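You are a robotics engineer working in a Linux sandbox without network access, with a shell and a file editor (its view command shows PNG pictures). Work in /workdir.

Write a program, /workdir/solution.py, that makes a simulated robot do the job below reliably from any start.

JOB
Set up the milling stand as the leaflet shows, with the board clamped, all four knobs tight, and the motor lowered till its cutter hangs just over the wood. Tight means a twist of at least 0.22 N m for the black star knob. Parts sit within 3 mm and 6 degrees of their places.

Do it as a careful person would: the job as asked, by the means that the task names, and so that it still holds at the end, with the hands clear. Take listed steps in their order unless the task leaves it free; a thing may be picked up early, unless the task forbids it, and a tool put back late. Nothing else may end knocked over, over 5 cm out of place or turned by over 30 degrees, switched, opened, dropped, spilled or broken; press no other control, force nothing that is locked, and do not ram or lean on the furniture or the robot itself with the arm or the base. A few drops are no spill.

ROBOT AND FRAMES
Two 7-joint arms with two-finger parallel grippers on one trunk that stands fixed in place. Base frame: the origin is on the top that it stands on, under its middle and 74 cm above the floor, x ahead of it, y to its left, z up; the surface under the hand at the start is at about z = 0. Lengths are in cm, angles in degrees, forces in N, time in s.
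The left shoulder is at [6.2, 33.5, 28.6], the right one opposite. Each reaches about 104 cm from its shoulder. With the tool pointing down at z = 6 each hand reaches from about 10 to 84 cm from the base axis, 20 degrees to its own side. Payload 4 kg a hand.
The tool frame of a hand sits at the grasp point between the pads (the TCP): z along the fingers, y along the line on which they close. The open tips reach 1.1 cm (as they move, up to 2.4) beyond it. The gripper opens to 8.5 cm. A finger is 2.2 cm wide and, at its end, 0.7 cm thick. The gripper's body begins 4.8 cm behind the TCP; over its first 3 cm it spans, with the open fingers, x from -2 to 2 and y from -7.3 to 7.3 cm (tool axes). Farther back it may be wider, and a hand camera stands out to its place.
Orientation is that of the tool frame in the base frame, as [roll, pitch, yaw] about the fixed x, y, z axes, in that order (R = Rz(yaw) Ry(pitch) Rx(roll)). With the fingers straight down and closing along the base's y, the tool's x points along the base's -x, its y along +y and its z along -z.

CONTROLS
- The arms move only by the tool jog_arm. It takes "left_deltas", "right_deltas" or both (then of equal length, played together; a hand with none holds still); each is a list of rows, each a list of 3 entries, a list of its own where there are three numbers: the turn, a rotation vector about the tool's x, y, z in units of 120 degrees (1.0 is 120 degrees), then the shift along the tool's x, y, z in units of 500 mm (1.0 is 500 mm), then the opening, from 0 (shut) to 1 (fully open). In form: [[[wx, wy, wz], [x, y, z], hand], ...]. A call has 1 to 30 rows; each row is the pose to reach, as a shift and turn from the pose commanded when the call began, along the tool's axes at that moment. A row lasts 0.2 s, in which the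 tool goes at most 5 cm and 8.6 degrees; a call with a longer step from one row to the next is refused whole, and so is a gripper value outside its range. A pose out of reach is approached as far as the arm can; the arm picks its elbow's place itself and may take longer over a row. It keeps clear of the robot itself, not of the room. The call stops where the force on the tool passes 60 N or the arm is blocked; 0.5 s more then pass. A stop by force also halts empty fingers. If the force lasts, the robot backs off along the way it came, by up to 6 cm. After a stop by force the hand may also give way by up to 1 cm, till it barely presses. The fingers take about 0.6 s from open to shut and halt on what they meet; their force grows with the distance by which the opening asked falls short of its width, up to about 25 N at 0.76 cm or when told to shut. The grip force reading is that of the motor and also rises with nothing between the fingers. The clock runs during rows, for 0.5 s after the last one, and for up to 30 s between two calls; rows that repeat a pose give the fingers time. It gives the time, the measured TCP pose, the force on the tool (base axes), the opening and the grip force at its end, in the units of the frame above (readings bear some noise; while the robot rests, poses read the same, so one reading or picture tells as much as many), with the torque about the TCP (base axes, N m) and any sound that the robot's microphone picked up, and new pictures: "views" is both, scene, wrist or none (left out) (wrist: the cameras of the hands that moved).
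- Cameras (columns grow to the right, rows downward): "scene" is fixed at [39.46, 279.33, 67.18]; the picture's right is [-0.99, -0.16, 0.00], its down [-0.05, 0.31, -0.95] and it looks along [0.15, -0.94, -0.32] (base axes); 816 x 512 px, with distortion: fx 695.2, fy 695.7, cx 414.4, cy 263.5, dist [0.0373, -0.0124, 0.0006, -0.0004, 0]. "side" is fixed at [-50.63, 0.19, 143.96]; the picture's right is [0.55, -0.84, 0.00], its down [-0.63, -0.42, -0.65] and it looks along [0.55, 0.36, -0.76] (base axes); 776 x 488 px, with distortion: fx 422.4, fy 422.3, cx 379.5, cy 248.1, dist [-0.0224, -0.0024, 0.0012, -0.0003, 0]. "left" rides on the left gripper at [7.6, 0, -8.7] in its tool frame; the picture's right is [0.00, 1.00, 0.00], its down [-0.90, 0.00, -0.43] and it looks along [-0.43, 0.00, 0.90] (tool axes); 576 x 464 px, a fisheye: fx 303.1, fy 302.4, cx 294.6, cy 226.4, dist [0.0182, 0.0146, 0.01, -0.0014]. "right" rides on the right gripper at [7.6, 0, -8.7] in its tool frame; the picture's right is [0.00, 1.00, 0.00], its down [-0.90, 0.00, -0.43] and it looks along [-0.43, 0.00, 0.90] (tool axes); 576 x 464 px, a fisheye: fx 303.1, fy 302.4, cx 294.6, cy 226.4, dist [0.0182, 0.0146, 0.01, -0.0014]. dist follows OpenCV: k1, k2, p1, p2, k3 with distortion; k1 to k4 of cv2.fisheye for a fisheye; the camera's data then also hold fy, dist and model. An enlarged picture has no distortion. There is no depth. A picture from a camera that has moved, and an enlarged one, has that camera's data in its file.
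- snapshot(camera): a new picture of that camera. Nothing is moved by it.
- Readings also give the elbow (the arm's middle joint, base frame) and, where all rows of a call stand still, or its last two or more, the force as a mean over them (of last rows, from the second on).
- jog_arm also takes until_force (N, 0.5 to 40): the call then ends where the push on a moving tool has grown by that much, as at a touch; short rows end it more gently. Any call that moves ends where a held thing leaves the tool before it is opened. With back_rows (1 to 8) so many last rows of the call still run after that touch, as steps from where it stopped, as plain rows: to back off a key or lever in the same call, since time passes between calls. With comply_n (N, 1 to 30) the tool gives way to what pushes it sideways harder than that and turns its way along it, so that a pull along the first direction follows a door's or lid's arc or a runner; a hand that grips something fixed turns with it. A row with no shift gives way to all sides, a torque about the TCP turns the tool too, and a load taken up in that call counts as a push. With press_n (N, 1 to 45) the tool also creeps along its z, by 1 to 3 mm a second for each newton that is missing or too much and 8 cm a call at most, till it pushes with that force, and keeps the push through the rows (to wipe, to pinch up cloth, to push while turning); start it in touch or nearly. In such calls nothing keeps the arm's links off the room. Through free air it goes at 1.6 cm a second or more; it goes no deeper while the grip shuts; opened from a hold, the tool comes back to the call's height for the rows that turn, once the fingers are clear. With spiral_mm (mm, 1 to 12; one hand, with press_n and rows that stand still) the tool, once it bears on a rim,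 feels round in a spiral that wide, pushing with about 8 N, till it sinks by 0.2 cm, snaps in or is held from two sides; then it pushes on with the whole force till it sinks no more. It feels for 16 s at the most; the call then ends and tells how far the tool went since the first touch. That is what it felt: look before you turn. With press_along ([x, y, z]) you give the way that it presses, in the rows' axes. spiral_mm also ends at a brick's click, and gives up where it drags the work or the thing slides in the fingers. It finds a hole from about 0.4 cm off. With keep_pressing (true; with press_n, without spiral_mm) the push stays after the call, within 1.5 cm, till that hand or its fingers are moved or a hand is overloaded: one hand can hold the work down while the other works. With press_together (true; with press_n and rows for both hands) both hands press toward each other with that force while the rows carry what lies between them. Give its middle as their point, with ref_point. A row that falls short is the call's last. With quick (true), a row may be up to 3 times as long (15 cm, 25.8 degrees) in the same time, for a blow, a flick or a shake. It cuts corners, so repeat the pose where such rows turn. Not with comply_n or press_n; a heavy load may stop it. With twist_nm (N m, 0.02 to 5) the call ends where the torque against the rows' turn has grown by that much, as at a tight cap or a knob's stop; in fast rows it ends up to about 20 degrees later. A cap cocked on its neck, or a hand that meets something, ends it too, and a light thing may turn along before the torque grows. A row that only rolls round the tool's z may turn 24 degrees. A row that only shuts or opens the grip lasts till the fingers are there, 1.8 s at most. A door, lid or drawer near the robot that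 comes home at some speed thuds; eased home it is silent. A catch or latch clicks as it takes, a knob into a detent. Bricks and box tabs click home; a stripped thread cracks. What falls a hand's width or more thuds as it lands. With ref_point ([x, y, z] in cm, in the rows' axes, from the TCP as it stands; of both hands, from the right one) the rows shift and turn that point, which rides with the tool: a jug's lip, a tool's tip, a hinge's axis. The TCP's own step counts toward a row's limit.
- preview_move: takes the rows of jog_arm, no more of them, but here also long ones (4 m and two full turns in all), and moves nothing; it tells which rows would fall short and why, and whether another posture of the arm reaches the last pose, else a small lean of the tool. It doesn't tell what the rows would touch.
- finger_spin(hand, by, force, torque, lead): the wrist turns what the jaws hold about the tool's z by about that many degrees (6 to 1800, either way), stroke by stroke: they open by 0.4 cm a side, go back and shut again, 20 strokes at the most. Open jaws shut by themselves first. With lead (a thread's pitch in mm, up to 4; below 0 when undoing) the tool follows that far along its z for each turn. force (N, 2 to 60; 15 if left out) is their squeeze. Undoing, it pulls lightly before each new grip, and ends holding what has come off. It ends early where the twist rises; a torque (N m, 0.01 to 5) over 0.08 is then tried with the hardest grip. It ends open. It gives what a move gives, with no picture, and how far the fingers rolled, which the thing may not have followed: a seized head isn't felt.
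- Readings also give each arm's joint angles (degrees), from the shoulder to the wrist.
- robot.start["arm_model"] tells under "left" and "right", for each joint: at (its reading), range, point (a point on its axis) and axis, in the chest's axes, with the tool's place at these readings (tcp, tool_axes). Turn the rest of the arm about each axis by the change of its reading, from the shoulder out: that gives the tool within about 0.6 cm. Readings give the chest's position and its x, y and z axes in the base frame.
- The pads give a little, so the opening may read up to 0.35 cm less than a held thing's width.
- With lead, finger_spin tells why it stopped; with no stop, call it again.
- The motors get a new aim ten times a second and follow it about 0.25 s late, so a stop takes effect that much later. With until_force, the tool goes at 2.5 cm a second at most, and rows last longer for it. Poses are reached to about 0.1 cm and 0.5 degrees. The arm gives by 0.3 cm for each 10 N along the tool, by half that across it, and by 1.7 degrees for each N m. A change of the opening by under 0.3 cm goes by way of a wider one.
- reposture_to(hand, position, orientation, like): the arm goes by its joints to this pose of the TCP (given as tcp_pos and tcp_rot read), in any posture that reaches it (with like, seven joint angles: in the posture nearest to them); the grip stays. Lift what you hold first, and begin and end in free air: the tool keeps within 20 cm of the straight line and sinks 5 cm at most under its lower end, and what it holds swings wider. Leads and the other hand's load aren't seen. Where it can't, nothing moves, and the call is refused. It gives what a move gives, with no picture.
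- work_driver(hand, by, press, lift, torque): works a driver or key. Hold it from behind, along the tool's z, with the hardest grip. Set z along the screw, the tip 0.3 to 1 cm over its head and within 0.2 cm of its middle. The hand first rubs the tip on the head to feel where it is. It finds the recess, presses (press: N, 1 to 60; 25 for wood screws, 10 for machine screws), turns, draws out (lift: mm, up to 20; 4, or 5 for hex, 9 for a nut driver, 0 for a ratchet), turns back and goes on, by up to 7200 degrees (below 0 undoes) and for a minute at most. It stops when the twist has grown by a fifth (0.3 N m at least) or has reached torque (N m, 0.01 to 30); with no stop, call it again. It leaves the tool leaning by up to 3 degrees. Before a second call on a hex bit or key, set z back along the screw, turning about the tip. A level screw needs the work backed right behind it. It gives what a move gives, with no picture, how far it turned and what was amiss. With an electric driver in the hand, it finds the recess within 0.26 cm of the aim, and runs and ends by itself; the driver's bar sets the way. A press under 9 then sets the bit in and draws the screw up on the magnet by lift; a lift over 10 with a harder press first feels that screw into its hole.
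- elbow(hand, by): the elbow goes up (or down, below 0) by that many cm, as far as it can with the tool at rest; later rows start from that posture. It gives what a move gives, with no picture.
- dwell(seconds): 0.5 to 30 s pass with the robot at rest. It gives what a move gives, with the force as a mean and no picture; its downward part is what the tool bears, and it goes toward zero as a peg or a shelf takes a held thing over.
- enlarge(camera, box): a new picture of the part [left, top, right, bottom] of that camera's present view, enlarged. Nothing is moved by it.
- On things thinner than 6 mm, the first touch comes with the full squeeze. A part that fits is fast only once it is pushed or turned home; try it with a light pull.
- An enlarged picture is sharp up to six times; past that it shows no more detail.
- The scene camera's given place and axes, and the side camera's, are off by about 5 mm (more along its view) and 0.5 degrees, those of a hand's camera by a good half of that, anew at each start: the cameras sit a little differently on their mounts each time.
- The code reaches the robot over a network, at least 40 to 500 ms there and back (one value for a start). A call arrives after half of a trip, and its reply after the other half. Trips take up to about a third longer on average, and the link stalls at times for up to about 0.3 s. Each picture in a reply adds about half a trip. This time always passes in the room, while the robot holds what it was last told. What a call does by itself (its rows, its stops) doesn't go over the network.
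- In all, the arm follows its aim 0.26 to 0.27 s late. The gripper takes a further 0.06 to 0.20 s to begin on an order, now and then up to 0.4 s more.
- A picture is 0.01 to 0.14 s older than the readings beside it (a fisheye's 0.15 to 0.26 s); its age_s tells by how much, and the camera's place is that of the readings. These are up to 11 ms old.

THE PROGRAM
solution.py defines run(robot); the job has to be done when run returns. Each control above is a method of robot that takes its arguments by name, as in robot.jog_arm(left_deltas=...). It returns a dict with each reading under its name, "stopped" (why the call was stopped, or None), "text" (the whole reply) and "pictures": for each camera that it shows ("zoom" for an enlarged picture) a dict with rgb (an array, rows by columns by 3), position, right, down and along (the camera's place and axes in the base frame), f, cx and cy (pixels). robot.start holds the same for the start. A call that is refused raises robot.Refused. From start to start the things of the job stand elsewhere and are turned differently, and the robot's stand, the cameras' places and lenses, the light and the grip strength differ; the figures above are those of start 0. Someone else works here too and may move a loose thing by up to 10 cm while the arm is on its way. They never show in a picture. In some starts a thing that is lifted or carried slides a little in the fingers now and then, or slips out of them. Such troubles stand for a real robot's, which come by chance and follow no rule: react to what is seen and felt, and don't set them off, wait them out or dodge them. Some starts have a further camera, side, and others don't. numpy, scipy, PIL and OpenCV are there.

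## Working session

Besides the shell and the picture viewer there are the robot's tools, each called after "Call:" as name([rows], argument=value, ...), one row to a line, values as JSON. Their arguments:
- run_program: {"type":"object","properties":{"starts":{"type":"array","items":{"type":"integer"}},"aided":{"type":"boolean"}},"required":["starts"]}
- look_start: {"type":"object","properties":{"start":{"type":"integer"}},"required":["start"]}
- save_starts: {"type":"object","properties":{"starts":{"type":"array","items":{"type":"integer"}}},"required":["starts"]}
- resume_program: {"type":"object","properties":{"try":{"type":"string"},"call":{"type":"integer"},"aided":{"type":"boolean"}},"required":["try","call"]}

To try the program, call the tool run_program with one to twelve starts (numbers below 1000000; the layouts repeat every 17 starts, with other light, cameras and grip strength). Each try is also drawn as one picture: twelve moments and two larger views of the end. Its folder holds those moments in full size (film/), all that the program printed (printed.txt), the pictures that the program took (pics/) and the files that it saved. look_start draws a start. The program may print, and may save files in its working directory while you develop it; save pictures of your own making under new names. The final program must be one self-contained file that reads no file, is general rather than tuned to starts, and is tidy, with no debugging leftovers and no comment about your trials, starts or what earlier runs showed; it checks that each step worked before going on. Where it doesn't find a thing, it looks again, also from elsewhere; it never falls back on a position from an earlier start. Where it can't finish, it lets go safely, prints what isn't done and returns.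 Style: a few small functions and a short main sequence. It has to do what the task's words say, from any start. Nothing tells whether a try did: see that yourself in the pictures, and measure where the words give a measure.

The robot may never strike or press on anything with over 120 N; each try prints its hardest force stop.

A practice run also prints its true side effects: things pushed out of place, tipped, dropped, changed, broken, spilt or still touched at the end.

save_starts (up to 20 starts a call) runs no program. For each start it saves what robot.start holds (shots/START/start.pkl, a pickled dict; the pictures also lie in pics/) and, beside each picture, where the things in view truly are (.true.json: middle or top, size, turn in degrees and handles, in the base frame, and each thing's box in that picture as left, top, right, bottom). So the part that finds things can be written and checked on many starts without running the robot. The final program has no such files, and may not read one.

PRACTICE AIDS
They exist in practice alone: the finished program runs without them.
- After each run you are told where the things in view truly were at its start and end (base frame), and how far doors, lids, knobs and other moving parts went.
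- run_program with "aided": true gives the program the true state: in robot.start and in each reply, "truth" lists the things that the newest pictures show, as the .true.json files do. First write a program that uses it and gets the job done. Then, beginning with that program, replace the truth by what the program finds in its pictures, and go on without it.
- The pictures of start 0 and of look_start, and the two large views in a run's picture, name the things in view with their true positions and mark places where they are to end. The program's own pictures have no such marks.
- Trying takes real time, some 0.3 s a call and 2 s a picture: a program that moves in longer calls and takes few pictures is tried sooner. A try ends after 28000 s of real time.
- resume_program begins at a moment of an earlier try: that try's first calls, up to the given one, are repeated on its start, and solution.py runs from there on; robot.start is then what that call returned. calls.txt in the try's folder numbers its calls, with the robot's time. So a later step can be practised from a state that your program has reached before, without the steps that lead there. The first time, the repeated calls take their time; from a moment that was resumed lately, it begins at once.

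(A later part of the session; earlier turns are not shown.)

```bash
cd /workdir/dev; wc -l src/*; cat src/1_geometry.py src/2_parts.py
```

```text
  125 src/1_geometry.py
  159 src/2_parts.py
  215 src/3_vision.py
  119 src/4_hand.py
  132 src/5_bench.py
   73 src/6_plan.py
  139 src/7_task.py
   11 src/9_main.py
  973 total
"""Sets up the milling stand in the leaflet's order, with both arms and their hand cameras.

Lengths are in cm and angles in degrees. A pose is a 4x4 matrix, a solid a cloud of the corners of a convex body.
"""
from collections import namedtuple
from functools import lru_cache

import cv2
import numpy as np
from numpy.linalg import inv, norm
from scipy import ndimage
from scipy.sparse.csgraph import dijkstra
from scipy.spatial import ConvexHull
from scipy.spatial.transform import Rotation

X, Y, Z = np.eye(3)


class Mishap(Exception):
    """A move did not turn out as planned."""


# ---------------------------------------------------------------- geometry

def pose(shift=(0, 0, 0), turn=(0, 0, 0)):
    """A pose, or a stack of them, from a shift and a rotation vector."""
    shift, turn = np.broadcast_arrays(np.asarray(shift, float), np.asarray(turn, float))
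    T = np.zeros(shift.shape[:-1] + (4, 4))
    T[..., :3, :3] = Rotation.from_rotvec(np.radians(turn).reshape(-1, 3)).as_matrix().reshape(T[..., :3, :3].shape)
    T[..., :3, 3], T[..., 3, 3] = shift, 1
    return T


def turned(axis, angles):
    return pose(turn=np.multiply.outer(angles, axis))


def raised(T, height):
    return pose(np.multiply.outer(height, Z)) @ T


def product(*stacks):
    """Every way to chain one pose from each stack."""
    result = np.eye(4)
    for stack in stacks:
        result = result.reshape(-1, 1, 4, 4) @ np.reshape(stack, (-1, 4, 4))
    return result.reshape(-1, 4, 4)


def apply(T, points):
    return points @ T[..., :3, :3].swapaxes(-1, -2) + T[..., None, :3, 3]


def lean(T):
    """The angle between a pose's z axis and straight up."""
    return np.degrees(np.arccos(np.clip(T[..., 2, 2], -1, 1)))


def ring(radius, z, x=0, y=0, corners=24):
    a = np.linspace(0, 2 * np.pi, corners, endpoint=False)
    return np.stack([x + radius * np.cos(a), y + radius * np.sin(a), z + 0 * a], 1)


def lathe(*profile, x=0, y=0):
    return np.vstack([ring(radius, z, x, y) for radius, z in profile])


def rod(radius, low, high, x=0, y=0):
    return lathe((radius, low), (radius, high), x=x, y=y)


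def slab(half_outline, low, high):
    """A flat solid that is mirrored in y."""
    return np.array([(x, side * y, z) for x, y in half_outline for side in (1, -1) for z in (low, high)], float)


def box(length, width, low, high, x=0):
    return slab([(x - length / 2, width / 2), (x + length / 2, width / 2)], low, high)


def dots(solids, step):
    """Points that fill the solids, about a step apart."""
    result = list(solids)
    for solid in solids:
        t = np.linspace(0, 1, int(np.ptp(solid, axis=0).max() / step) + 2)[:, None, None, None]
        points = (solid[:, None] * t + solid * (1 - t)).reshape(-1, 3)
        result.append(points[np.unique(np.round(points / step) @ (1, 1e3, 1e6), return_index=True)[1]])
    return np.vstack(result)


def gap(solid, points):
    """How far each point lies outside a solid."""
    faces = np.unique(ConvexHull(solid).equations.round(4), axis=0)
    return (points @ faces[:, :3].T + faces[:, 3]).max(-1)


# ---------------------------------------------------------------- the gripper

DOWN = turned(X, 180)
PALM = np.vstack([box(1.8, 4, -5.6, -4.8), box(4.2, 4.6, -8.5, -5.6), box(4.2, 8.6, -10, -8.5)])
WRIST = [slab([(3, 1), (7.2, 1.6), (9.9, 1.6)], -11.8, -8.1), box(2.4, 3.2, -12.3, -8.2, x=-4.4),
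         box(4.5, 9, -17.5, -13.5, x=5.8), lathe((3.8, -9.8), (4.7, -18), (4.7, -36))[::2]]


def fingertip(opening):
    """How far the tips reach beyond the TCP."""
    return np.sqrt(5.715 ** 2 - (opening / 2 - .6) ** 2) - 3.286


def jaws(opening):
    """The solids of both fingers, their links and the palm, in the tool frame."""
    y, z = opening / 2, fingertip(opening)
    finger = [(y, z), (y + .7, z), (y + 1.3, z - .6), (y + 1.3, z - 3.8), (y, z - 3.8)]
    link = [(y + .3, z - 3.7), (y + 1.3, z - 3.5), (y + 3.1, z - 4.5), (7, -7.6), (7, -10), (.6, -10), (.6, -7.5)]
    return [np.array([(x, side * a, b) for a, b in outline for x in (-half, half)])
            for outline, half in ((finger, 1.1), (link, 2)) for side in (1, -1)] + [PALM]


@lru_cache
def gripper(opening):
    """Points that fill the whole hand, in the tool frame."""
    solids = jaws(opening)
    return np.vstack([dots(solids[:2], .7), dots(solids[2:], 1.6), dots(WRIST, 2.6)])


# ---------------------------------------------------------------- the parts

Grip = namedtuple('Grip', 'tool width cost')


class Kind:
    """A sort of thing: what it looks like, how it can lie, how it can be held and how it goes in.

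    marks: outlines of holes and labels on its top.  every: the turn about z after which it looks the same,
    or 0 if it faces the robot.
    flips: it is the same upside down.  rests: leans, other than upright, in which it can lie.
    sides: (heading, width, half length, low, high) of the faces to grip, and spots: (x, z) of places on them.
    lead: how far above its seat it begins to engage.  spigot: it stands in a hole, with its origin at the rim.
    """

    def __init__(self, name, colours, solids, marks=(), every=360, flips=False, rests=(), sides=(), spots=(), lead=0):
        self.name, self.colours, self.solids, self.marks = name, colours.split(), solids, list(marks)
        self.every, self.sides, self.spots, self.lead = every, sides, spots, lead
        corners = np.vstack(solids)
        self.middle, self.size = (corners.min(0) + corners.max(0)) / 2, np.ptp(corners, axis=0).max()
        self.spigot = int(corners[:, 2].min() < 0)
        over = [np.eye(4)] + [pose(2 * self.middle[2] * Z) @ DOWN] * flips
        self.likes = product(turned(Z, np.arange(0, 360, every or 360)), over)
        self.rests = [np.eye(4)] + [raised(T, -apply(T, corners)[:, 2].min()) for T in turned(X, np.array(rests))]

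    @lru_cache
    def points(self):
        return dots(self.solids, 1)

    @lru_cache
    def grips(self):
        """All firm grips in which nothing but the pads touches the part, as tool poses in the part's frame."""
        found = []
        for number, (heading, width, half, low, high) in enumerate(self.sides):
            face = np.stack(np.meshgrid(np.linspace(-half, half, 60), 0, np.linspace(low, high, 25)), -1).reshape(-1, 3)
            tools = product(pose([(x, 0, z) for x, z in self.spots]), turned(Y, np.arange(0, 360, 15)), DOWN,
                            turned(Z, np.array([0, 180])), raised(np.eye(4), np.array([-.3, 0, .3, .7, 1.2, 2])))
            on_pad = (abs(apply(inv(tools), face) + 1.85 * Z) < (1.1, 1, 1.85)).all(-1)
            areas = on_pad.mean(1) * 2 * half * (high - low)
            tools = turned(Z, heading) @ tools @ pose(-fingertip(width) * Z)
            body = apply(inv(tools), self.points())
            room = np.min([gap(solid, body).min(1) for solid in jaws(width)[2:] + WRIST], 0)
            off_middle = norm(np.cross(self.middle - tools[:, :3, 3], tools[:, :3, 2]), axis=1)
            costs = 2 / np.clip(areas, .1, 2.5) + off_middle / 3 + 3 * number
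            found += [Grip(tools[i], width, costs[i]) for i in np.flatnonzero((areas > .85) & (room > .4))]
        return found


STAR = np.linspace(0, 2 * np.pi, 48, endpoint=False)
KNOB_HEAD = np.vstack([ring(scale * (1.865 + .145 * np.cos(6 * STAR)), z, corners=48)
                       for scale, z in ((1, 1.39), (1, 2.17), (.91, 2.45))])
PEG_HOLES = [(x, y) for y in (-5, 5) for x in (3.7, -3.7)]
HEEL_HOLES = [(0, -15.8), (0, 15.8)]
STUDS = [(0, -12.2), (0, 12.2)]
COLUMNS = [(-9.19, 7.71), (9.19, -7.71)]
ALONG_BOARD = [(x, .7) for x in np.arange(-7.5, 8, 2.5)]
LABEL = np.array([(-8.85, -1.22, 2), (-3, -1.22, 2), (-3, 1.22, 2), (-8.85, 1.22, 2)])

PLATE = Kind('base plate', 'grey',
             [box(22, 38, 0, 2)] + [rod(.4, 2, 8.1, *at) for at in STUDS]
             + [rod(radius, 2, top, *at) for at in COLUMNS for radius, top in ((.8, 11.2), (.4, 12.7))],
             marks=[ring(.71, 2, *at) for at in PEG_HOLES + HEEL_HOLES], every=180)
BOLTS = [(x, y) for x in (-9.5, 9.5) for y in (-17.5, 17.5)]
FITTINGS = Kind('columns, studs and bolts', 'black', PLATE.solids[1:] + [rod(.7, 2, 2.4, *at) for at in BOLTS])
LEAFLET = Kind('leaflet', 'grey', [np.array([(x, y, z) for x, z in ((0, 0), (13.1, 28.1), (18.5, 0)) for y in (-21, 21)])],
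               every=0)
RACK = Kind('rack', 'pale', [box(13.6, 8.6, 0, 2.4)], every=180)
BLOCK = Kind('motor block', 'pale', [box(8, 8, 0, 6.8)], every=90)
PEG = Kind('stop peg', 'orange dark', [lathe((.9, 0), (.9, 2.36), (.68, 2.7)), lathe((.6, 0), (.6, -1.2), (.45, -1.4))],
           every=15, rests=(90, 180, 0), sides=[(0, 1.8, .35, 0, 2.4)], spots=[(0, 1.2), (0, 1.9)], lead=1.4)
POST = Kind('heel post', 'black grey pale', [rod(1, 0, 3.8), lathe((.4, 3.8), (.4, 4.6), (.2, 4.8)),
                                   lathe((.6, 0), (.6, -1.2), (.45, -1.4))],
            every=15, rests=(90, 0), sides=[(0, 2, .35, 0, 3.8)], spots=[(0, 1.9), (0, 2.9)], lead=1.4)
PALE = Kind('packing board', 'pale', [box(22, 5.5, 0, 1.8)], every=180, flips=True, rests=(90,),
            sides=[(0, 5.5, 10, 0, 1.8)], spots=ALONG_BOARD, lead=2.7)
DARK = Kind('hardwood board', 'dark', [slab([(2.75, 10.3), (-2.75, 11)], 0, 2)[:, [1, 0, 2]]],
            marks=[LABEL], rests=(90, 180), sides=[(0, 5.5, 10, 0, 2)], spots=ALONG_BOARD, lead=.9)
STRAP = Kind('strap clamp', 'blue', [slab([(-3, .8), (-1.65, 1.3), (4.75, 1.3), (5, 1.05)], 0, 1.2)],
             flips=True, rests=(90,), sides=[(0, 2.6, 3.5, 0, 1.2)], spots=[(1.2, .6)], lead=2.3)
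KNOB = Kind('star knob', 'black grey', [KNOB_HEAD, rod(.95, 0, 1.39)], every=60, rests=(58, 180),
            sides=[(0, 3.45, 1.1, 1.39, 2.2), (90, 4, .8, 1.39, 2.2)], spots=[(0, 1.8)], lead=.4)
SLEEVE = Kind('depth sleeve', 'red dark', [rod(1.4, 0, 7.8)], every=15, flips=True, rests=(90,),
              sides=[(0, 2.8, .35, 0, 7.8)], spots=[(0, 4.5), (0, 6.3)], lead=10.7)
BRIDGE = Kind('motor bridge', 'grey', [slab([(-13.8, 1.3), (-13.4, 1.7), (13.4, 1.7), (13.8, 1.3)], 0, 1.6),
                                       slab([(-4.83, 1.7), (-2.88, 2.9), (2.88, 2.9), (4.83, 1.7)], 0, 1.6)],
              every=180, flips=True, sides=[(0, 5.8, 2.8, 0, 1.6)], spots=[(0, .6)], lead=2.9)
MOTOR = Kind('milling motor', 'grey black red', [lathe((2.6, 0), (2.6, 10), (2.3, 10.3)),
                                                 lathe((2.2, 0), (2.2, -1.7), (1.7, -2.2)), rod(.9, -3.5, -2.2),
                                                 rod(.3, -5.2, -3.5)],
             every=15, rests=(90, 180), sides=[(0, 5.2, .35, 0, 10)], spots=[(0, 4), (0, 6), (0, 8)], lead=5.2)
TABLE = Kind('table', 'table', [box(76, 123, -1, 0)])
ARM_BASE = Kind('arm base', 'grey black', [rod(4.8, 0, 70)])
SHELF = Kind('shelf', '', [box(18, 190, 0, 90)])
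UNSEEN = Kind('what is not yet seen', '', [box(30, 190, 0, 31, x=62), box(80, 190, 0, 17, x=40)])
TRUNK = Kind('trunk', 'grey black', [rod(4.9, 0, 6), box(16, 7, 0, 12, x=-2), rod(4, 0, 60, x=-3)])


def seats(kind, places, z, headings=(0, 0, 0, 0)):
    return [(kind, pose((x, y, z), heading * Z)) for (x, y), heading in zip(places, headings)]


# The leaflet's steps, with the seats in the plate's frame. A knob's seat is where its thread takes hold.
STEPS = (seats(PEG, PEG_HOLES, 2) + seats(PALE, [(0, 0)], 2, [-90]) + seats(DARK, [(0, 0)], 3.8, [-90])
         + seats(POST, HEEL_HOLES, 2) + seats(STRAP, STUDS, 5.8, [-90, 90]) + seats(KNOB, STUDS, 7.75)
         + seats(SLEEVE, COLUMNS, 2) + seats(BRIDGE, [(0, 0)], 9.8, [-40]) + seats(KNOB, COLUMNS, 12.35)
         + seats(MOTOR, [(0, 0)], 11.4))


class Thing:
    """One thing on the bench. Its pose is None while it is lost or in a hand."""

    def __init__(self, kind, T=None, fixed=False):
        self.kind, self.pose, self.fixed = kind, T, fixed

    def middle(self):
        return apply(self.pose, self.kind.middle[None])[0]

    def solids(self):
        return [apply(self.pose, solid) for solid in self.kind.solids]


CELL, CORNER, CELLS = .2, np.array([-20, -100]), (550, 1000)


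def cells(points):
    return tuple(np.clip((points[..., i] - CORNER[i]) / CELL + .5, 0, CELLS[i] - 1).astype(int) for i in (0, 1))


@lru_cache(1000)
def footprint(corners):
    """The cells under a solid, given as bytes, and its height over them."""
    solid = np.frombuffer(corners).reshape(-1, 3)
    area = tuple(slice(index.min(), index.max() + 1) for index in cells(solid))
    faces = np.unique(ConvexHull(solid).equations.round(4), axis=0) + (0, 0, 1e-5, 0)
    z = -((np.dstack(np.mgrid[area]) * CELL + CORNER) @ faces[:, :2].T + faces[:, 3]) / faces[:, 2]
    top, bottom = z[..., faces[:, 2] > 0].min(-1), z[..., faces[:, 2] < 0].max(-1)
    return area, top * (top > bottom)


class Relief:
    """The height of the given things over each cell of the bench."""

    def __init__(self, things):
        self.map = np.zeros(CELLS, np.float32)
        for area, top in (footprint(solid.tobytes()) for thing in things for solid in thing.solids()):
            self.map[area] = np.maximum(self.map[area], top)
        self.grown = {0: self.map}

    def under(self, points, margin=0):
        """The greatest height within a margin of each point."""
        if margin not in self.grown:
            side = 2 * round(margin / CELL) + 1
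            self.grown[margin] = cv2.dilate(self.map, cv2.getStructuringElement(cv2.MORPH_ELLIPSE, (side, side)))
        return self.grown[margin][cells(points)]

    def clearance(self, points, margin):
        return (points[..., 2] - self.under(points, margin)).min(-1)
```

```bash
cd /workdir/dev; cat src/3_vision.py src/4_hand.py
```

```text
# ---------------------------------------------------------------- vision

# Colours as log(red / green), log(blue / green) in white light. Black is told from grey by its brightness.
COLOURS = dict(table=(-.15, -.135), grey=(0, 0), paper=(.04, -.11), pale=(.18, -.33), dark=(.25, -.15),
               orange=(.65, -.75), red=(1.1, -.17), blue=(-.36, .48))
Match = namedtuple('Match', 'score shown pose')


def chroma(rgb):
    logs = np.log(rgb + 4.)
    return logs[..., ::2] - logs[..., 1:2]


def light_tint(rgb):
    """The colour cast of a camera, from the green of the table."""
    colours = chroma(cv2.GaussianBlur(rgb, (0, 0), 2))
    return np.median(colours[(colours.sum(-1) < -.17) & (colours[..., 0] < -.04)], 0) - COLOURS['table']


def camera_pose(picture):
    axes = np.stack([picture[axis] for axis in ('right', 'down', 'along')], 1)
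    return pose(picture['position'], Rotation.from_matrix(axes).as_rotvec(degrees=True))


def sample(image, pixels):
    return cv2.remap(image, pixels.astype(np.float32), None, cv2.INTER_LINEAR, borderValue=[np.nan] * 4)


class View:
    """An enlarged picture from a hand's camera, with its pixels sorted by colour."""

    def __init__(self, hand, picture):
        self.hand, self.jaws = hand, [apply(hand.at, solid) for solid in jaws(hand.opening)]
        self.focal, self.centre = picture['f'], np.array([picture['cx'], picture['cy']]) - .5
        self.nominal = camera_pose(picture)
        self.rgb = cv2.GaussianBlur(picture['rgb'].astype(np.float32), (0, 0), .8)
        nearest = norm((chroma(self.rgb) - hand.tint)[..., None, :] - list(COLOURS.values()), axis=-1).argmin(-1)
        self.colours = {name: nearest == number for number, name in enumerate(COLOURS)}
        light, table = self.rgb.max(2), self.colours['table']
        dim = .88 * np.median(light[table]) if table.mean() > .1 else 85
        self.colours['grey'] |= self.colours['paper']
        black = self.colours['grey'] & (light < dim) | (light < .3 * dim)
        self.colours = {name: where & ~black for name, where in self.colours.items()} | dict(black=black)

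    def camera(self):
        return self.nominal @ self.hand.mount

    def project(self, points):
        """The pixels of points that are given in the camera's frame."""
        return np.clip(self.centre + self.focal * points[..., :2] / np.maximum(points[..., 2:], .3), -1e5, 1e5)

    def pixels(self, points):
        return self.project(apply(inv(self.camera()), points))

    def cover(self, solids, margin):
        """The pixels that the solids cover when they are swollen by a margin."""
        mask = np.zeros(self.rgb.shape[:2], np.uint8)
        for solid in (apply(inv(self.camera()), solid) for solid in solids):
            front, behind = solid[solid[:, 2] > 1], solid[solid[:, 2] <= 1, None]
            cuts = behind + (front - behind) * (1 - behind[..., 2:]) / (front - behind)[..., 2:]
            if len(front):
                hull = cv2.convexHull(self.project(np.vstack([front, *cuts])).astype(np.int32))
                cv2.fillConvexPoly(mask, hull, 1)
                cv2.polylines(mask, [hull], True, 1, int(2 + 2 * margin * self.focal / norm(solid.mean(0))))
        return mask > 0

    def evidence(self, kind, known):
        """The picture with a fourth layer: 1 for the kind's colour, 0 where a known thing explains that, else -1."""
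        def taken_by(colour):
            return self.cover([solid for thing in known if colour in thing.kind.colours[:2]
                               for solid in thing.solids()], .3)

        image, on_table = np.dstack([self.rgb, self.colours['black'] - np.float32(1)]), taken_by('table')
        for colour in kind.colours:
            image[self.colours[colour], 3] = (on_table & ~taken_by(colour))[self.colours[colour]]
        image[self.cover(self.jaws, .12)] = np.nan
        return image


def outline(view, kind, T):
    """Points on a kind's silhouette and marks, their outward normals in the picture, and which are on marks."""
    flats = [view.project(apply(T, solid)) for solid in kind.solids]
    loops = [solid[cv2.convexHull(flat.astype(np.float32), returnPoints=False)[:, 0]]
             for solid, flat in zip(kind.solids, flats)]
    loops += [mark for mark in kind.marks if T[:3, 2] @ T[:3, 3] < 0]
    sides = []
    for loop in loops:
        loop = np.vstack([loop, loop[:1]])
        flat = view.project(apply(T, loop))
        lengths = norm(np.diff(flat, axis=0), axis=1) + 1e-9
        normals = np.diff(flat, axis=0)[:, ::-1] * (1, -1) / lengths[:, None]
        sides.append((loop, lengths, normals, (flat[1:] * normals).sum(1)))
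    step, rows = max(sum(side[1].sum() for side in sides) / 130, 1.5), []
    for number, (loop, lengths, normals, _) in enumerate(sides):
        at = np.interp(np.arange(step / 2, lengths.sum(), step), np.r_[0, lengths.cumsum()], np.arange(len(loop)))
        i, part = at.astype(int), (at % 1)[:, None]
        points = loop[i] * (1 - part) + loop[i + 1] * part
        flat, is_mark = view.project(apply(T, points)), np.full(len(i), number >= len(flats))
        free = [(flat @ side[2].T - side[3]).max(1) > 1 for n, side in enumerate(sides[:len(flats)]) if n != number]
        rows.append(np.c_[points, normals[i], is_mark][is_mark | np.all(free, 0)])
    rows = np.vstack(rows)
    return rows[:, :3], rows[:, 3:5], rows[:, 5] > 0


def edges(view, image, kind, T, reach, relief):
    """Looks across the outline for the kind's edge, as far as reach.

    Returns a row (point, normal, pixel of the edge, pixels to a unit of error) for each edge that is found,
    and for each visible point how well the colours beside it agree with the outline, and how well they could.
    """
    camera = view.camera()
    points, normals, is_mark = outline(view, kind, inv(camera) @ T)
    seen, places = apply(inv(camera) @ T, points), apply(T, points)
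    if len(points) == 0 or seen[:, 2].min() < 1:
        return np.zeros((0, 8)), np.zeros((0, 2))
    pixels, step = view.project(seen), np.maximum(reach * view.focal / seen[:, 2:] / 9, .7)
    strip = sample(image, pixels[:, None] + (np.arange(-13, 14) * step)[..., None] * normals[:, None])
    rays = (camera[:3, 3] - places) / norm(seen, axis=1, keepdims=True)
    sight = places[:, None] + np.arange(.3, 12, .7)[:, None] * rays[:, None]
    visible = np.isfinite(strip[:, 13, 3]) & (relief.clearance(sight, 0) > -.3)
    contrast = np.nan_to_num(norm(strip[:, 2:, :3] - strip[:, :-2, :3], axis=2))
    means = ndimage.uniform_filter1d(np.nan_to_num(strip[..., 3]), 3, axis=1)
    inner, outer, offsets = means[:, 1:20], means[:, 7:26], np.arange(-9, 10)
    response = np.sqrt(contrast[:, 3:22]) * (inner - outer + .5 * (inner > -.5)) * np.exp(-offsets ** 2 / 120)
    best, rows = response.argmax(1), np.arange(len(points))
    before, peak, after = (contrast[rows, best + shift] for shift in (2, 3, 4))
    offset = offsets[best] + np.clip((after - before) / np.maximum(4 * peak - 2 * before - 2 * after, 1e-3), -1, 1)
    found = np.c_[points, normals, pixels + offset[:, None] * step * normals, step]
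    agreement, telling = (inner - outer)[:, 9] / 2, abs(np.nan_to_num(strip[:, [9, 10, 11, 15, 16, 17], 3])).mean(1)
    votes = np.c_[np.where(is_mark, 3 * agreement - telling, agreement), telling]
    return found[visible & (response.max(1) > 1.8)], votes[visible]


def fit(kind, images, relief, place, spread, reaches):
    """The numbers, of about the given spread, for which place(numbers, view) lays the outline on the edges."""
    x, spread = np.zeros(len(spread)), np.array(spread, float)
    for reach in reaches:
        found = {view: edges(view, image, kind, place(x * spread, view), reach, relief)[0]
                 for view, image in images.items()}

        def misfit(numbers):
            errors = [(view.pixels(apply(place(numbers * spread, view), rows[:, :3])) - rows[:, 5:7])
                      * rows[:, 3:5] / rows[:, 7:] for view, rows in found.items()]
            return np.vstack(errors).sum(1)

        errors, change = misfit(x), np.zeros(len(x))
        slopes = np.stack([(misfit(x + nudge) - errors) * 100 if free else 0 * errors
                           for nudge, free in zip(np.eye(len(x)) / 100, spread)], 1)
        for width in (8, 4, 2, 1):
            weighted = slopes.T / (1 + ((errors + slopes @ change) / width) ** 2) / 6
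            change = -np.linalg.solve(weighted @ slopes + np.eye(len(x)), weighted @ errors + x)
        x = x + change
    return x * spread


def align(kind, T, images, relief, spread, reaches, axes=np.eye(4), proof=1):
    """Shifts and turns a pose, along the given axes, onto the edges.

    The score is about 1 for a perfect match; proof scales how much of the outline has to agree for that.
    """
    pivot = pose(apply(T, kind.middle[None])[0] - axes[:3, 3]) @ axes

    def place(x, view=None):
        return pivot @ pose(x[:3], x[3:]) @ inv(pivot) @ T

    T_fit = place(fit(kind, images, relief, place, spread, reaches))
    votes = np.vstack([edges(view, image, kind, T_fit, .5, relief)[1] for view, image in images.items()])
    agreeing, telling, needed = *votes.sum(0), min(40, 8 * kind.size)
    return Match(agreeing / max(telling, len(votes) / 4, proof * needed), len(votes) >= needed, T_fit)


def hunches(kind, rest, images, relief):
    """The spots where the pictures show most of a kind's colour, as (strength, point under it)."""
    floor = np.dstack(np.mgrid[-5:70:.6, -90:90:.6])
    floor = np.dstack([floor, relief.under(floor)])
    top = min(apply(rest, kind.solids[0])[:, 2].max(), 10)
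    votes = np.array([sample(image, view.pixels(floor + height * Z))[..., 3]
                      for view, image in images.items() for height in (top, top / 2)])
    weights = np.isfinite(votes) / np.repeat([norm(floor - view.camera()[:3, 3], axis=2) / 30 for view in images], 2, 0) ** 4
    votes = np.clip(np.nansum(votes * weights, 0) / (weights.sum(0) + .1), 0, 1)
    scale = min(np.median(np.ptp(apply(rest, kind.solids[0]), axis=0)[:2]) / 1.8, 13)
    blobs = -ndimage.gaussian_laplace(votes, scale) * scale ** 2
    peaks = (blobs == ndimage.maximum_filter(blobs, 5)) & (blobs > .04)
    return sorted(zip(blobs[peaks], floor[peaks]), key=lambda hunch: -hunch[0])


def best_views(images, point, count):
    """Those of the images that show a point largest."""
    def scale(view):
        shown = np.isfinite(sample(images[view], view.pixels(point + ring(1.5, 0, corners=6))[None])).mean()
        return shown ** 2 * view.focal / norm(view.nominal[:3, 3] - point)

    return {view: images[view] for view in sorted(images, key=scale, reverse=True)[:count]}


def search(kind, views, known, tumbled):
    """The best match for a thing of a kind that is none of the known things: upright, or lying in any way."""
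    relief, images = Relief(known), {view: view.evidence(kind, known) for view in views}
    level, askew = (kind.size, kind.size, 0, 0, 0, 40), (kind.size, kind.size, 2, 20, 20, 40)
    reaches, best = np.geomspace(max(kind.size / 3.5, 1.5), .3, 6), Match(0, False, None)
    spots = [(strength, spot, rest) for rest in kind.rests[:None if tumbled else 1]
             for strength, spot in hunches(kind, rest, images, relief)[:5]]
    for _, spot, rest in sorted(spots, key=lambda row: -row[0]):
        near, more = (best_views(images, spot + kind.middle[2] * Z, count) for count in (3, 3 + int(kind.size / 6)))
        headings = turned(Z, np.arange(0, 360 if lean(rest) % 180 else kind.every or 1, 30))
        guesses = product(pose(spot), headings, pose(-apply(rest, kind.middle[None])[0] * (1, 1, 0)) @ rest)
        rough = sorted((align(kind, T, near, relief, level, reaches[:4]) for T in guesses), key=lambda m: -m.score)
        for spread, handicap in [(level, 0), (askew, .1)][:1 + tumbled]:
            for match in (align(kind, guess.pose, more, relief, spread, reaches[1:]) for guess in rough[:3]):
                best = max(best, match._replace(score=match.score - handicap), key=lambda m: m.score)
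        if best.score > .8:
            break
    return best


# ---------------------------------------------------------------- the arms

UPPER_ARM, FOREARM, HAND_LENGTH = 42.08, 31.43, 31
JOINT_LOW, JOINT_HIGH = np.array([(-150, -115, -1, 24, -90, -110, -162), (150, 115, 1, 143, 90, 110, 162)])
OPEN, SLACK, HOVER = 8.5, 1.4, 8
PARKED = np.array([75, 0, 0, 95, 0, 85, 0])


class Hand:
    """One arm with its gripper and camera.

    at: where the tool is.  aim: where it was last told to be.
    part: what it holds.  origin: where that was taken.  hold: its pose in the tool frame.  seen: the same by camera.
    """

    def __init__(self, robot, name, side):
        self.robot, self.name, self.side = robot, name, side
        self.shoulder, self.signs = np.array([6, 33 * side, 28.6]), np.array([-side, 1, side, 1, side, 1, side])
        self.part = self.hold = self.seen = self.origin = None
        self.width, self.asked, self.parked = 0, OPEN, False
        self.read(robot.start)
        self.aim, self.lens = self.at, robot.start['pictures'][name]
        self.tint, self.mount, self.offset = light_tint(self.lens['rgb']), np.eye(4), np.eye(4)

    def joints(self, T):
        """The joint angles, elbow up, that put the tool at T."""
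        x, y, z = np.moveaxis(T[..., :3, 3] - HAND_LENGTH * T[..., :3, 2] - self.shoulder, -1, 0)
        elbow = np.arccos(np.clip((x * x + y * y + z * z - UPPER_ARM ** 2 - FOREARM ** 2) / (2 * UPPER_ARM * FOREARM), -1, 1))
        lift = np.arctan2(np.hypot(x, y), z) - np.arctan2(FOREARM * np.sin(elbow), UPPER_ARM + FOREARM * np.cos(elbow))
        swing, lift, elbow = np.degrees([np.arctan2(y, x), lift, elbow])
        R = turned(Y, -lift - elbow) @ turned(Z, -swing) @ T @ turned(Z, 180)
        twist = np.degrees(np.arctan(R[..., 1, 2] / (R[..., 0, 2] + 1e-9)))
        R = turned(Z, -twist) @ R
        bend, roll = np.degrees([np.arctan2(R[..., 0, 2], R[..., 2, 2]), np.arctan2(R[..., 1, 0], R[..., 1, 1])])
        return np.stack([swing, lift, 0 * lift, elbow, twist, bend, roll], -1)

    def tool_at(self, joints):
        T = pose(self.shoulder)
        for axis, length, angle in zip((Z, Y, Z, Y, Z, Y, Z), (0, UPPER_ARM, 0, FOREARM, 0, HAND_LENGTH, 0), joints.T):
            T = T @ turned(axis, angle) @ pose(length * Z)
        return T @ turned(Z, 180)

    def strain(self, T):
        """How awkward a tool pose is for this arm; infinite if it cannot take it."""
        q = self.joints(T)
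        cost = (q[..., 4] / 70) ** 2 + (q[..., 6] / 160) ** 2 + ((q[..., 3] - 90) / 55) ** 4
        return np.where(((q > JOINT_LOW) & (q < JOINT_HIGH)).all(-1), cost, np.inf)

    def within_reach(self, T):
        """T, drawn in toward the shoulder if it is too far."""
        wrist = T[:3, 3] - HAND_LENGTH * T[:3, 2] - self.shoulder
        return pose(wrist * (1, 1, 0) * min(0, np.sqrt(max(72.3 ** 2 - wrist[2] ** 2, 1)) / norm(wrist[:2]) - 1)) @ T

    def read(self, reply):
        turn = Rotation.from_euler('xyz', reply[self.name + '_tcp_rot'], degrees=True).as_rotvec(degrees=True)
        self.at, self.opening = pose(reply[self.name + '_tcp_pos'], turn), reply[self.name + '_opening']
        if self.part and self.opening < self.width - .7:
            name, self.part, self.aim = self.part.kind.name, None, self.at
            raise Mishap(f'the {name} slipped out of the fingers')

    def move(self, T=None, opening=None, rest=0, **options):
        """Goes in a straight line; tells whether something stopped the tool on its way."""
        T, self.asked = self.aim if T is None else T, self.asked if opening is None else opening
        change = inv(self.aim) @ T
        shift, turn = change[:3, 3], Rotation.from_matrix(change[:3, :3]).as_rotvec(degrees=True)
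        count = int(max(norm(shift) / 3, norm(turn) / 6)) + 1
        rows = [[list(turn * part / 120), list(shift * part / 50), self.asked / OPEN]
                for part in np.minimum(np.arange(1, count + rest + 1) / count, 1)]
        reply = self.robot.jog_arm(**{self.name + '_deltas': rows}, views='none', **options)
        self.read(reply)
        if 'press_n' in options or reply['stopped'] and 'until_force' not in options:
            self.aim = self.at
        elif reply['stopped']:
            part = np.clip((inv(self.aim) @ self.at)[:3, 3] @ shift / (shift @ shift), 0, 1)
            self.aim = self.aim @ pose(shift * part, turn * part)
        else:
            self.aim = T
        return bool(reply['stopped'])

    def travel(self, T, relief):
        """Rises just enough for the hand and its load to clear everything, swings across and comes down to T."""
        points = gripper(round(self.opening))
        if self.part:
            points = np.vstack([points, apply(self.hold, self.part.kind.points())])
        for height in np.arange(min(self.aim[2, 3], T[2, 3]), 55):
            start, end = (self.within_reach(raised(P, max(height - P[2, 3], 0))) for P in (self.aim, T))
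            path = self.tool_at(np.linspace(self.joints(start), self.joints(end), 50))
            if relief.clearance(apply(path, points), 1.2).min() > 1.5:
                break
        else:
            raise Mishap('there is no free way')
        self.parked = False
        if not np.allclose(start, self.aim) and self.move(start):
            raise Mishap('the arm was stopped')
        reply = self.robot.reposture_to(hand=self.name, position=list(end[:3, 3]), like=list(self.joints(end) * self.signs),
                                        orientation=list(Rotation.from_matrix(end[:3, :3]).as_euler('xyz', degrees=True)))
        self.read(reply)
        self.aim = self.at if reply['stopped'] else end
        if reply['stopped'] or not np.allclose(end, T) and self.move(T):
            raise Mishap('the arm was stopped')

    def park(self, relief):
        if not self.parked:
            self.travel(self.tool_at(PARKED * (self.side, 1, 1, 1, 1, 1, 1)), relief)
            self.parked = True

    def let_go(self):
        """Eases the fingers, rises clear and opens fully."""
        self.part = None
        self.move(opening=min(self.opening + 1.2, OPEN), rest=3)
        self.move(self.within_reach(raised(self.aim, HOVER)))
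        self.move(opening=OPEN, rest=2)

    def look(self):
        height, width = self.lens['rgb'].shape[:2]
        reply = self.robot.enlarge(camera=self.name, box=[(width - height) // 2, 0, (width + height) // 2, height])
        return View(self, reply['pictures']['zoom'])
```

```bash
cd /workdir/dev; cat src/5_bench.py src/6_plan.py
```

```text
# ---------------------------------------------------------------- knowing the bench

# Where to look from: a spot in the plate's frame and the turn of the wrist.
LOOKOUTS = [((x, side * y, 0), side * heading) for side in (1, -1)
            for x, y, heading in ((12, 36, 0), (-8, 36, 0), (6, 38, 140))]
MORE_LOOKOUTS = [((x, side * y, 0), side * heading) for side in (1, -1)
                 for x, y, heading in ((0, 10, 0), (-14, 18, 90), (-12, 44, -90), (20, 46, -90), (-22, 8, -90))]


class Bench:
    """The two hands and all that is known of the things in front of them."""

    def __init__(self, robot):
        self.hands, self.troubles = [Hand(robot, 'left', 1), Hand(robot, 'right', -1)], (Mishap, robot.Refused)
        self.table, self.plate = Thing(TABLE, pose(30 * X), True), Thing(PLATE, None, True)
        self.unseen, self.last_spot, self.tried = Thing(UNSEEN, np.eye(4), True), None, []
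        self.things = [self.table, self.plate, self.unseen, Thing(TRUNK, np.eye(4), True), Thing(SHELF, pose(80 * X), True)]
        self.things += [Thing(ARM_BASE, pose(hand.shoulder * (1, 1, 0)), True) for hand in self.hands]
        self.things += [Thing(kind) for kind in (LEAFLET, PALE, DARK, RACK, BLOCK, BRIDGE, MOTOR)]
        self.things += [Thing(kind) for kind in [STRAP, SLEEVE] * 2 + [PEG, KNOB] * 4 + [POST] * 2]

    def known(self, but=None):
        return [thing for thing in self.things if thing.pose is not None and thing is not but]

    def visible(self, but=None):
        return [thing for thing in self.known(but) if thing.kind.colours]

    def loose(self):
        return [thing for thing in self.known() if not thing.fixed]

    def missing(self):
        return [thing for thing in self.things if thing.pose is None]

    def bring(self, hand, T):
        """Takes a hand to T, with the other one out of its way."""
        relief = Relief(self.known())
        self.hands[hand is self.hands[0]].park(relief)
        hand.travel(T, relief)

    def view_of(self, spot, heading, height=27, hands=None):
        """Looks down at a spot, with the wrist turned by about heading."""
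        relief, hands = Relief(self.known()), hands or self.hands
        aside = np.vstack([np.zeros(3), ring(5, 0, corners=8), ring(10, 0, corners=8), ring(16, 5, corners=8), 8 * Z])
        tools = product(pose(np.r_[spot[:2], height] + aside), turned(Z, np.arange(0, 360, 20)), pose(-3 * X), DOWN)
        costs = np.where(relief.clearance(apply(tools, gripper(OPEN)), 1.2) > 2.5, np.repeat(norm(aside, axis=1), 18), np.inf)
        costs = np.array([costs / 2 + hand.strain(tools) + ((hand.joints(tools)[:, 6] - heading) / 25) ** 2
                          + 2 * hand.parked for hand in hands])
        if np.isinf(costs.min()):
            raise Mishap('a place cannot be seen')
        which, best = np.unravel_index(costs.argmin(), costs.shape)
        self.bring(hands[which], tools[best])
        return hands[which].look()

    def lookouts(self, rows):
        return [(apply(self.plate.pose, np.array([spot]))[0], heading) for spot, heading in rows]


def find_plate(bench, views):
    for y in (5, 25, -20, None):
        match = search(PLATE, views, bench.visible(), False)
        if match.score > .6:
            bench.plate.pose = bench.table.pose = match.pose @ turned(Z, 180 * (match.pose[0, 0] < 0))
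            bench.things.append(Thing(FITTINGS, bench.plate.pose, True))
            return
        if y is not None:
            views.append(bench.view_of((30, y), 0, 30))
    raise Mishap('the base plate is not to be seen')


def calibrate(bench, hand):
    """Finds how a hand's camera sits on its mount, and where this hand sees the plate."""
    views = [bench.view_of(bench.plate.middle(), heading, height, [hand]) for heading, height in ((-85, 29), (0, 20), (85, 24))]
    images = {view: view.evidence(PLATE, [bench.table]) for view in views}

    def plate(x):
        return bench.plate.pose @ pose((x[0], x[1], 0), x[2] * Z)

    def as_seen(x, view):
        return view.nominal @ inv(pose(x[3:6], x[6:])) @ inv(view.nominal) @ plate(x)

    x = fit(PLATE, images, Relief([]), as_seen, (3, 3, 5, 1, 1, 1, 1.5, 1.5, 1.5), np.geomspace(2.5, .3, 8))
    hand.mount, hand.offset = pose(x[3:6], x[6:]), plate(x) @ inv(bench.plate.pose)
    return views


def check(bench, thing, views):
    """How well the views show a thing where it is thought to be, give or take a little."""
    known = bench.visible(thing)
    images = best_views({view: view.evidence(thing.kind, known) for view in views}, thing.middle(), 3)
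    return align(thing.kind, thing.pose, images, Relief(known), (1, 1, 0, 0, 0, 8), (1.2, .8, .5, .3, .2), proof=.5)


def review(bench, things, views, target=None):
    """Updates the places of the things that the views show, and forgets what is gone. The target has to be seen."""
    for thing in things:
        match = check(bench, thing, views)
        if match.score > .45 and (match.shown or thing is target):
            thing.pose = match.pose
        elif match.score < .3 and match.shown or thing is target:
            thing.pose = None


def take_stock(bench, views, lookouts, tumbled):
    """Looks from one lookout after another until the places of all things are known."""
    for lookout in lookouts + [None]:
        review(bench, bench.loose(), views)
        for thing in bench.missing():
            match = search(thing.kind, views, bench.visible(), tumbled and bool(thing.kind.sides))
            thing.pose = match.pose if match.score > .55 else None
        if not bench.missing():
            return
        if lookout:
            views.append(bench.view_of(*lookout))
    raise Mishap(f'the {bench.missing()[0].kind.name} is not to be seen')


def survey(bench):
    views = [hand.look() for hand in bench.hands]
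    find_plate(bench, views)
    for hand, lookouts in zip(bench.hands[::-1], (LOOKOUTS[3:], LOOKOUTS[:3])):
        views += calibrate(bench, hand) + [bench.view_of(*lookout) for lookout in bench.lookouts(lookouts)]
    take_stock(bench, views, bench.lookouts(MORE_LOOKOUTS), False)
    bench.things.remove(bench.unseen)


def find_again(bench):
    """Looks for what is missing, first round the spot where it was lost."""
    spot = bench.last_spot
    lookouts = sorted(bench.lookouts(LOOKOUTS + MORE_LOOKOUTS), key=lambda lookout: norm(lookout[0] - spot))
    take_stock(bench, [bench.view_of(spot, heading, 22) for heading in (-60, 60)], lookouts, True)


# ---------------------------------------------------------------- planning

Move = namedtuple('Move', 'cost thing hand grip like target to_seat')


def options(bench, thing, T):
    """What it costs each hand to hold a thing at T in each grip, and which of its likes that takes."""
    kind, relief = thing.kind, Relief(bench.known(thing) + [Thing(thing.kind, T)])
    grips, widths, grip_costs = map(np.array, zip(*kind.grips()))
    tools = product(T, kind.likes, grips)
    tilt, costs = 180 - lean(tools), np.full((2, len(tools)), np.inf)
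    live = (tilt < 66) & (tools[:, 2, 3] > 1)
    for hand, row in zip(bench.hands, costs):
        row[live] = (hand.strain(tools[live]) + hand.strain(raised(tools[live], max(HOVER, kind.lead + 2))) / 2
                     + sum(6 * (norm(tools[live] - tool, axis=(1, 2)) < 1.3) for who, tool in bench.tried if who is hand))
    costs += (tilt / 20) ** 2 + np.resize(grip_costs, len(tools))
    for width in set(widths):
        tips = (fingertip(width) - fingertip(width + SLACK)) * Z
        fingers, wider = (dots(jaws(width + slack)[:2], .7) + tips for slack in (SLACK, SLACK + .8))
        for points, margin, height, penalty in ((fingers, .2, .15, np.inf), (gripper(width + SLACK) + tips, .2, .15, np.inf),
                                                (gripper(OPEN), .8, 1 - HOVER, np.inf), (wider, .2, .1, 2), (wider, .6, .1, 1)):
            live = np.flatnonzero(np.isfinite(costs).any(0) & (np.resize(widths, len(tools)) == width))
            costs[:, live[relief.clearance(apply(tools[live], points), margin) < height]] += penalty
    costs = costs.reshape(2, len(kind.likes), len(grips))
    return costs.min(1), costs.argmin(1)


def resting_places(bench, thing, rests):
    """Poses on free spots of the table where a thing can be put down for a new grip."""
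    kind, relief, places = thing.kind, Relief(bench.known(thing)), []
    spots = apply(bench.table.pose, np.mgrid[-16:25:2, -52:53:2, :1].reshape(3, -1).T)
    room = ndimage.distance_transform_edt(relief.map < .1)[cells(spots)] * CELL
    merit = np.minimum(room - kind.size / 2, 7) - abs(spots[:, 1]) / 20
    for _ in range(6):
        spot = spots[merit.argmax()]
        merit[norm(spots - spot, axis=1) < 12] = -np.inf
        places += [pose(spot, heading * Z) @ rest for rest in rests
                   for heading in range(0, 360 if lean(rest) % 180 else kind.every, 60)]
    return [T for T in places if relief.under(apply(T, kind.points()), 1.2).max() < .1]


def route(bench, thing, seat, places):
    """The first move of the cheapest way to the seat by way of the places, or without a seat to one of them."""
    places, grips = [thing.pose] + [seat] * (seat is not None) + places, thing.kind.grips()
    costs, likes = map(np.array, zip(*(options(bench, thing, T) for T in places)))
    if thing.kind is KNOB and seat is not None:
        costs[1, :, np.array([lean(grip.tool) < 179 for grip in grips])] = np.inf
    moves = costs[:, None] + costs
    totals = moves[0] + (0 if seat is None else dijkstra(moves.min((2, 3)), indices=1)[:, None, None])
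    totals[0] = np.inf
    to, hand, grip = np.unravel_index(totals.argmin(), totals.shape)
    like, like_there = thing.kind.likes[likes[[0, to], hand, grip]]
    return Move(totals.min(), thing, bench.hands[hand], grips[grip], like, places[to] @ like_there, places[to] is seat)


def plan(bench, things, seat):
    """The next move toward filling a seat: straight there, to a place for a new grip, or of a part that is in the way."""
    kind = things[0].kind
    bridge = next(thing for thing in bench.things if thing.kind is BRIDGE)
    for rests in ([], kind.rests[kind.spigot:][:1], kind.rests[kind.spigot:]):
        moves = [route(bench, thing, seat, resting_places(bench, thing, rests) if rests else []) for thing in things]
        move = min(moves, key=lambda move: move.cost + min(norm(move.thing.middle() - bridge.middle()), 10))
        if move.cost < np.inf:
            return move
    neighbours = [(norm(other.middle() - thing.middle()), other) for thing in things for other in bench.loose()
                  if other.kind.sides and other is not thing]
    for distance, other in sorted(neighbours, key=lambda row: row[0])[:3]:
        move = route(bench, other, None, resting_places(bench, other, other.kind.rests[other.kind.spigot:][:1]))
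        if move.cost < np.inf and distance < 14:
            return move
    raise Mishap(f'no hand can take the {kind.name}')
```

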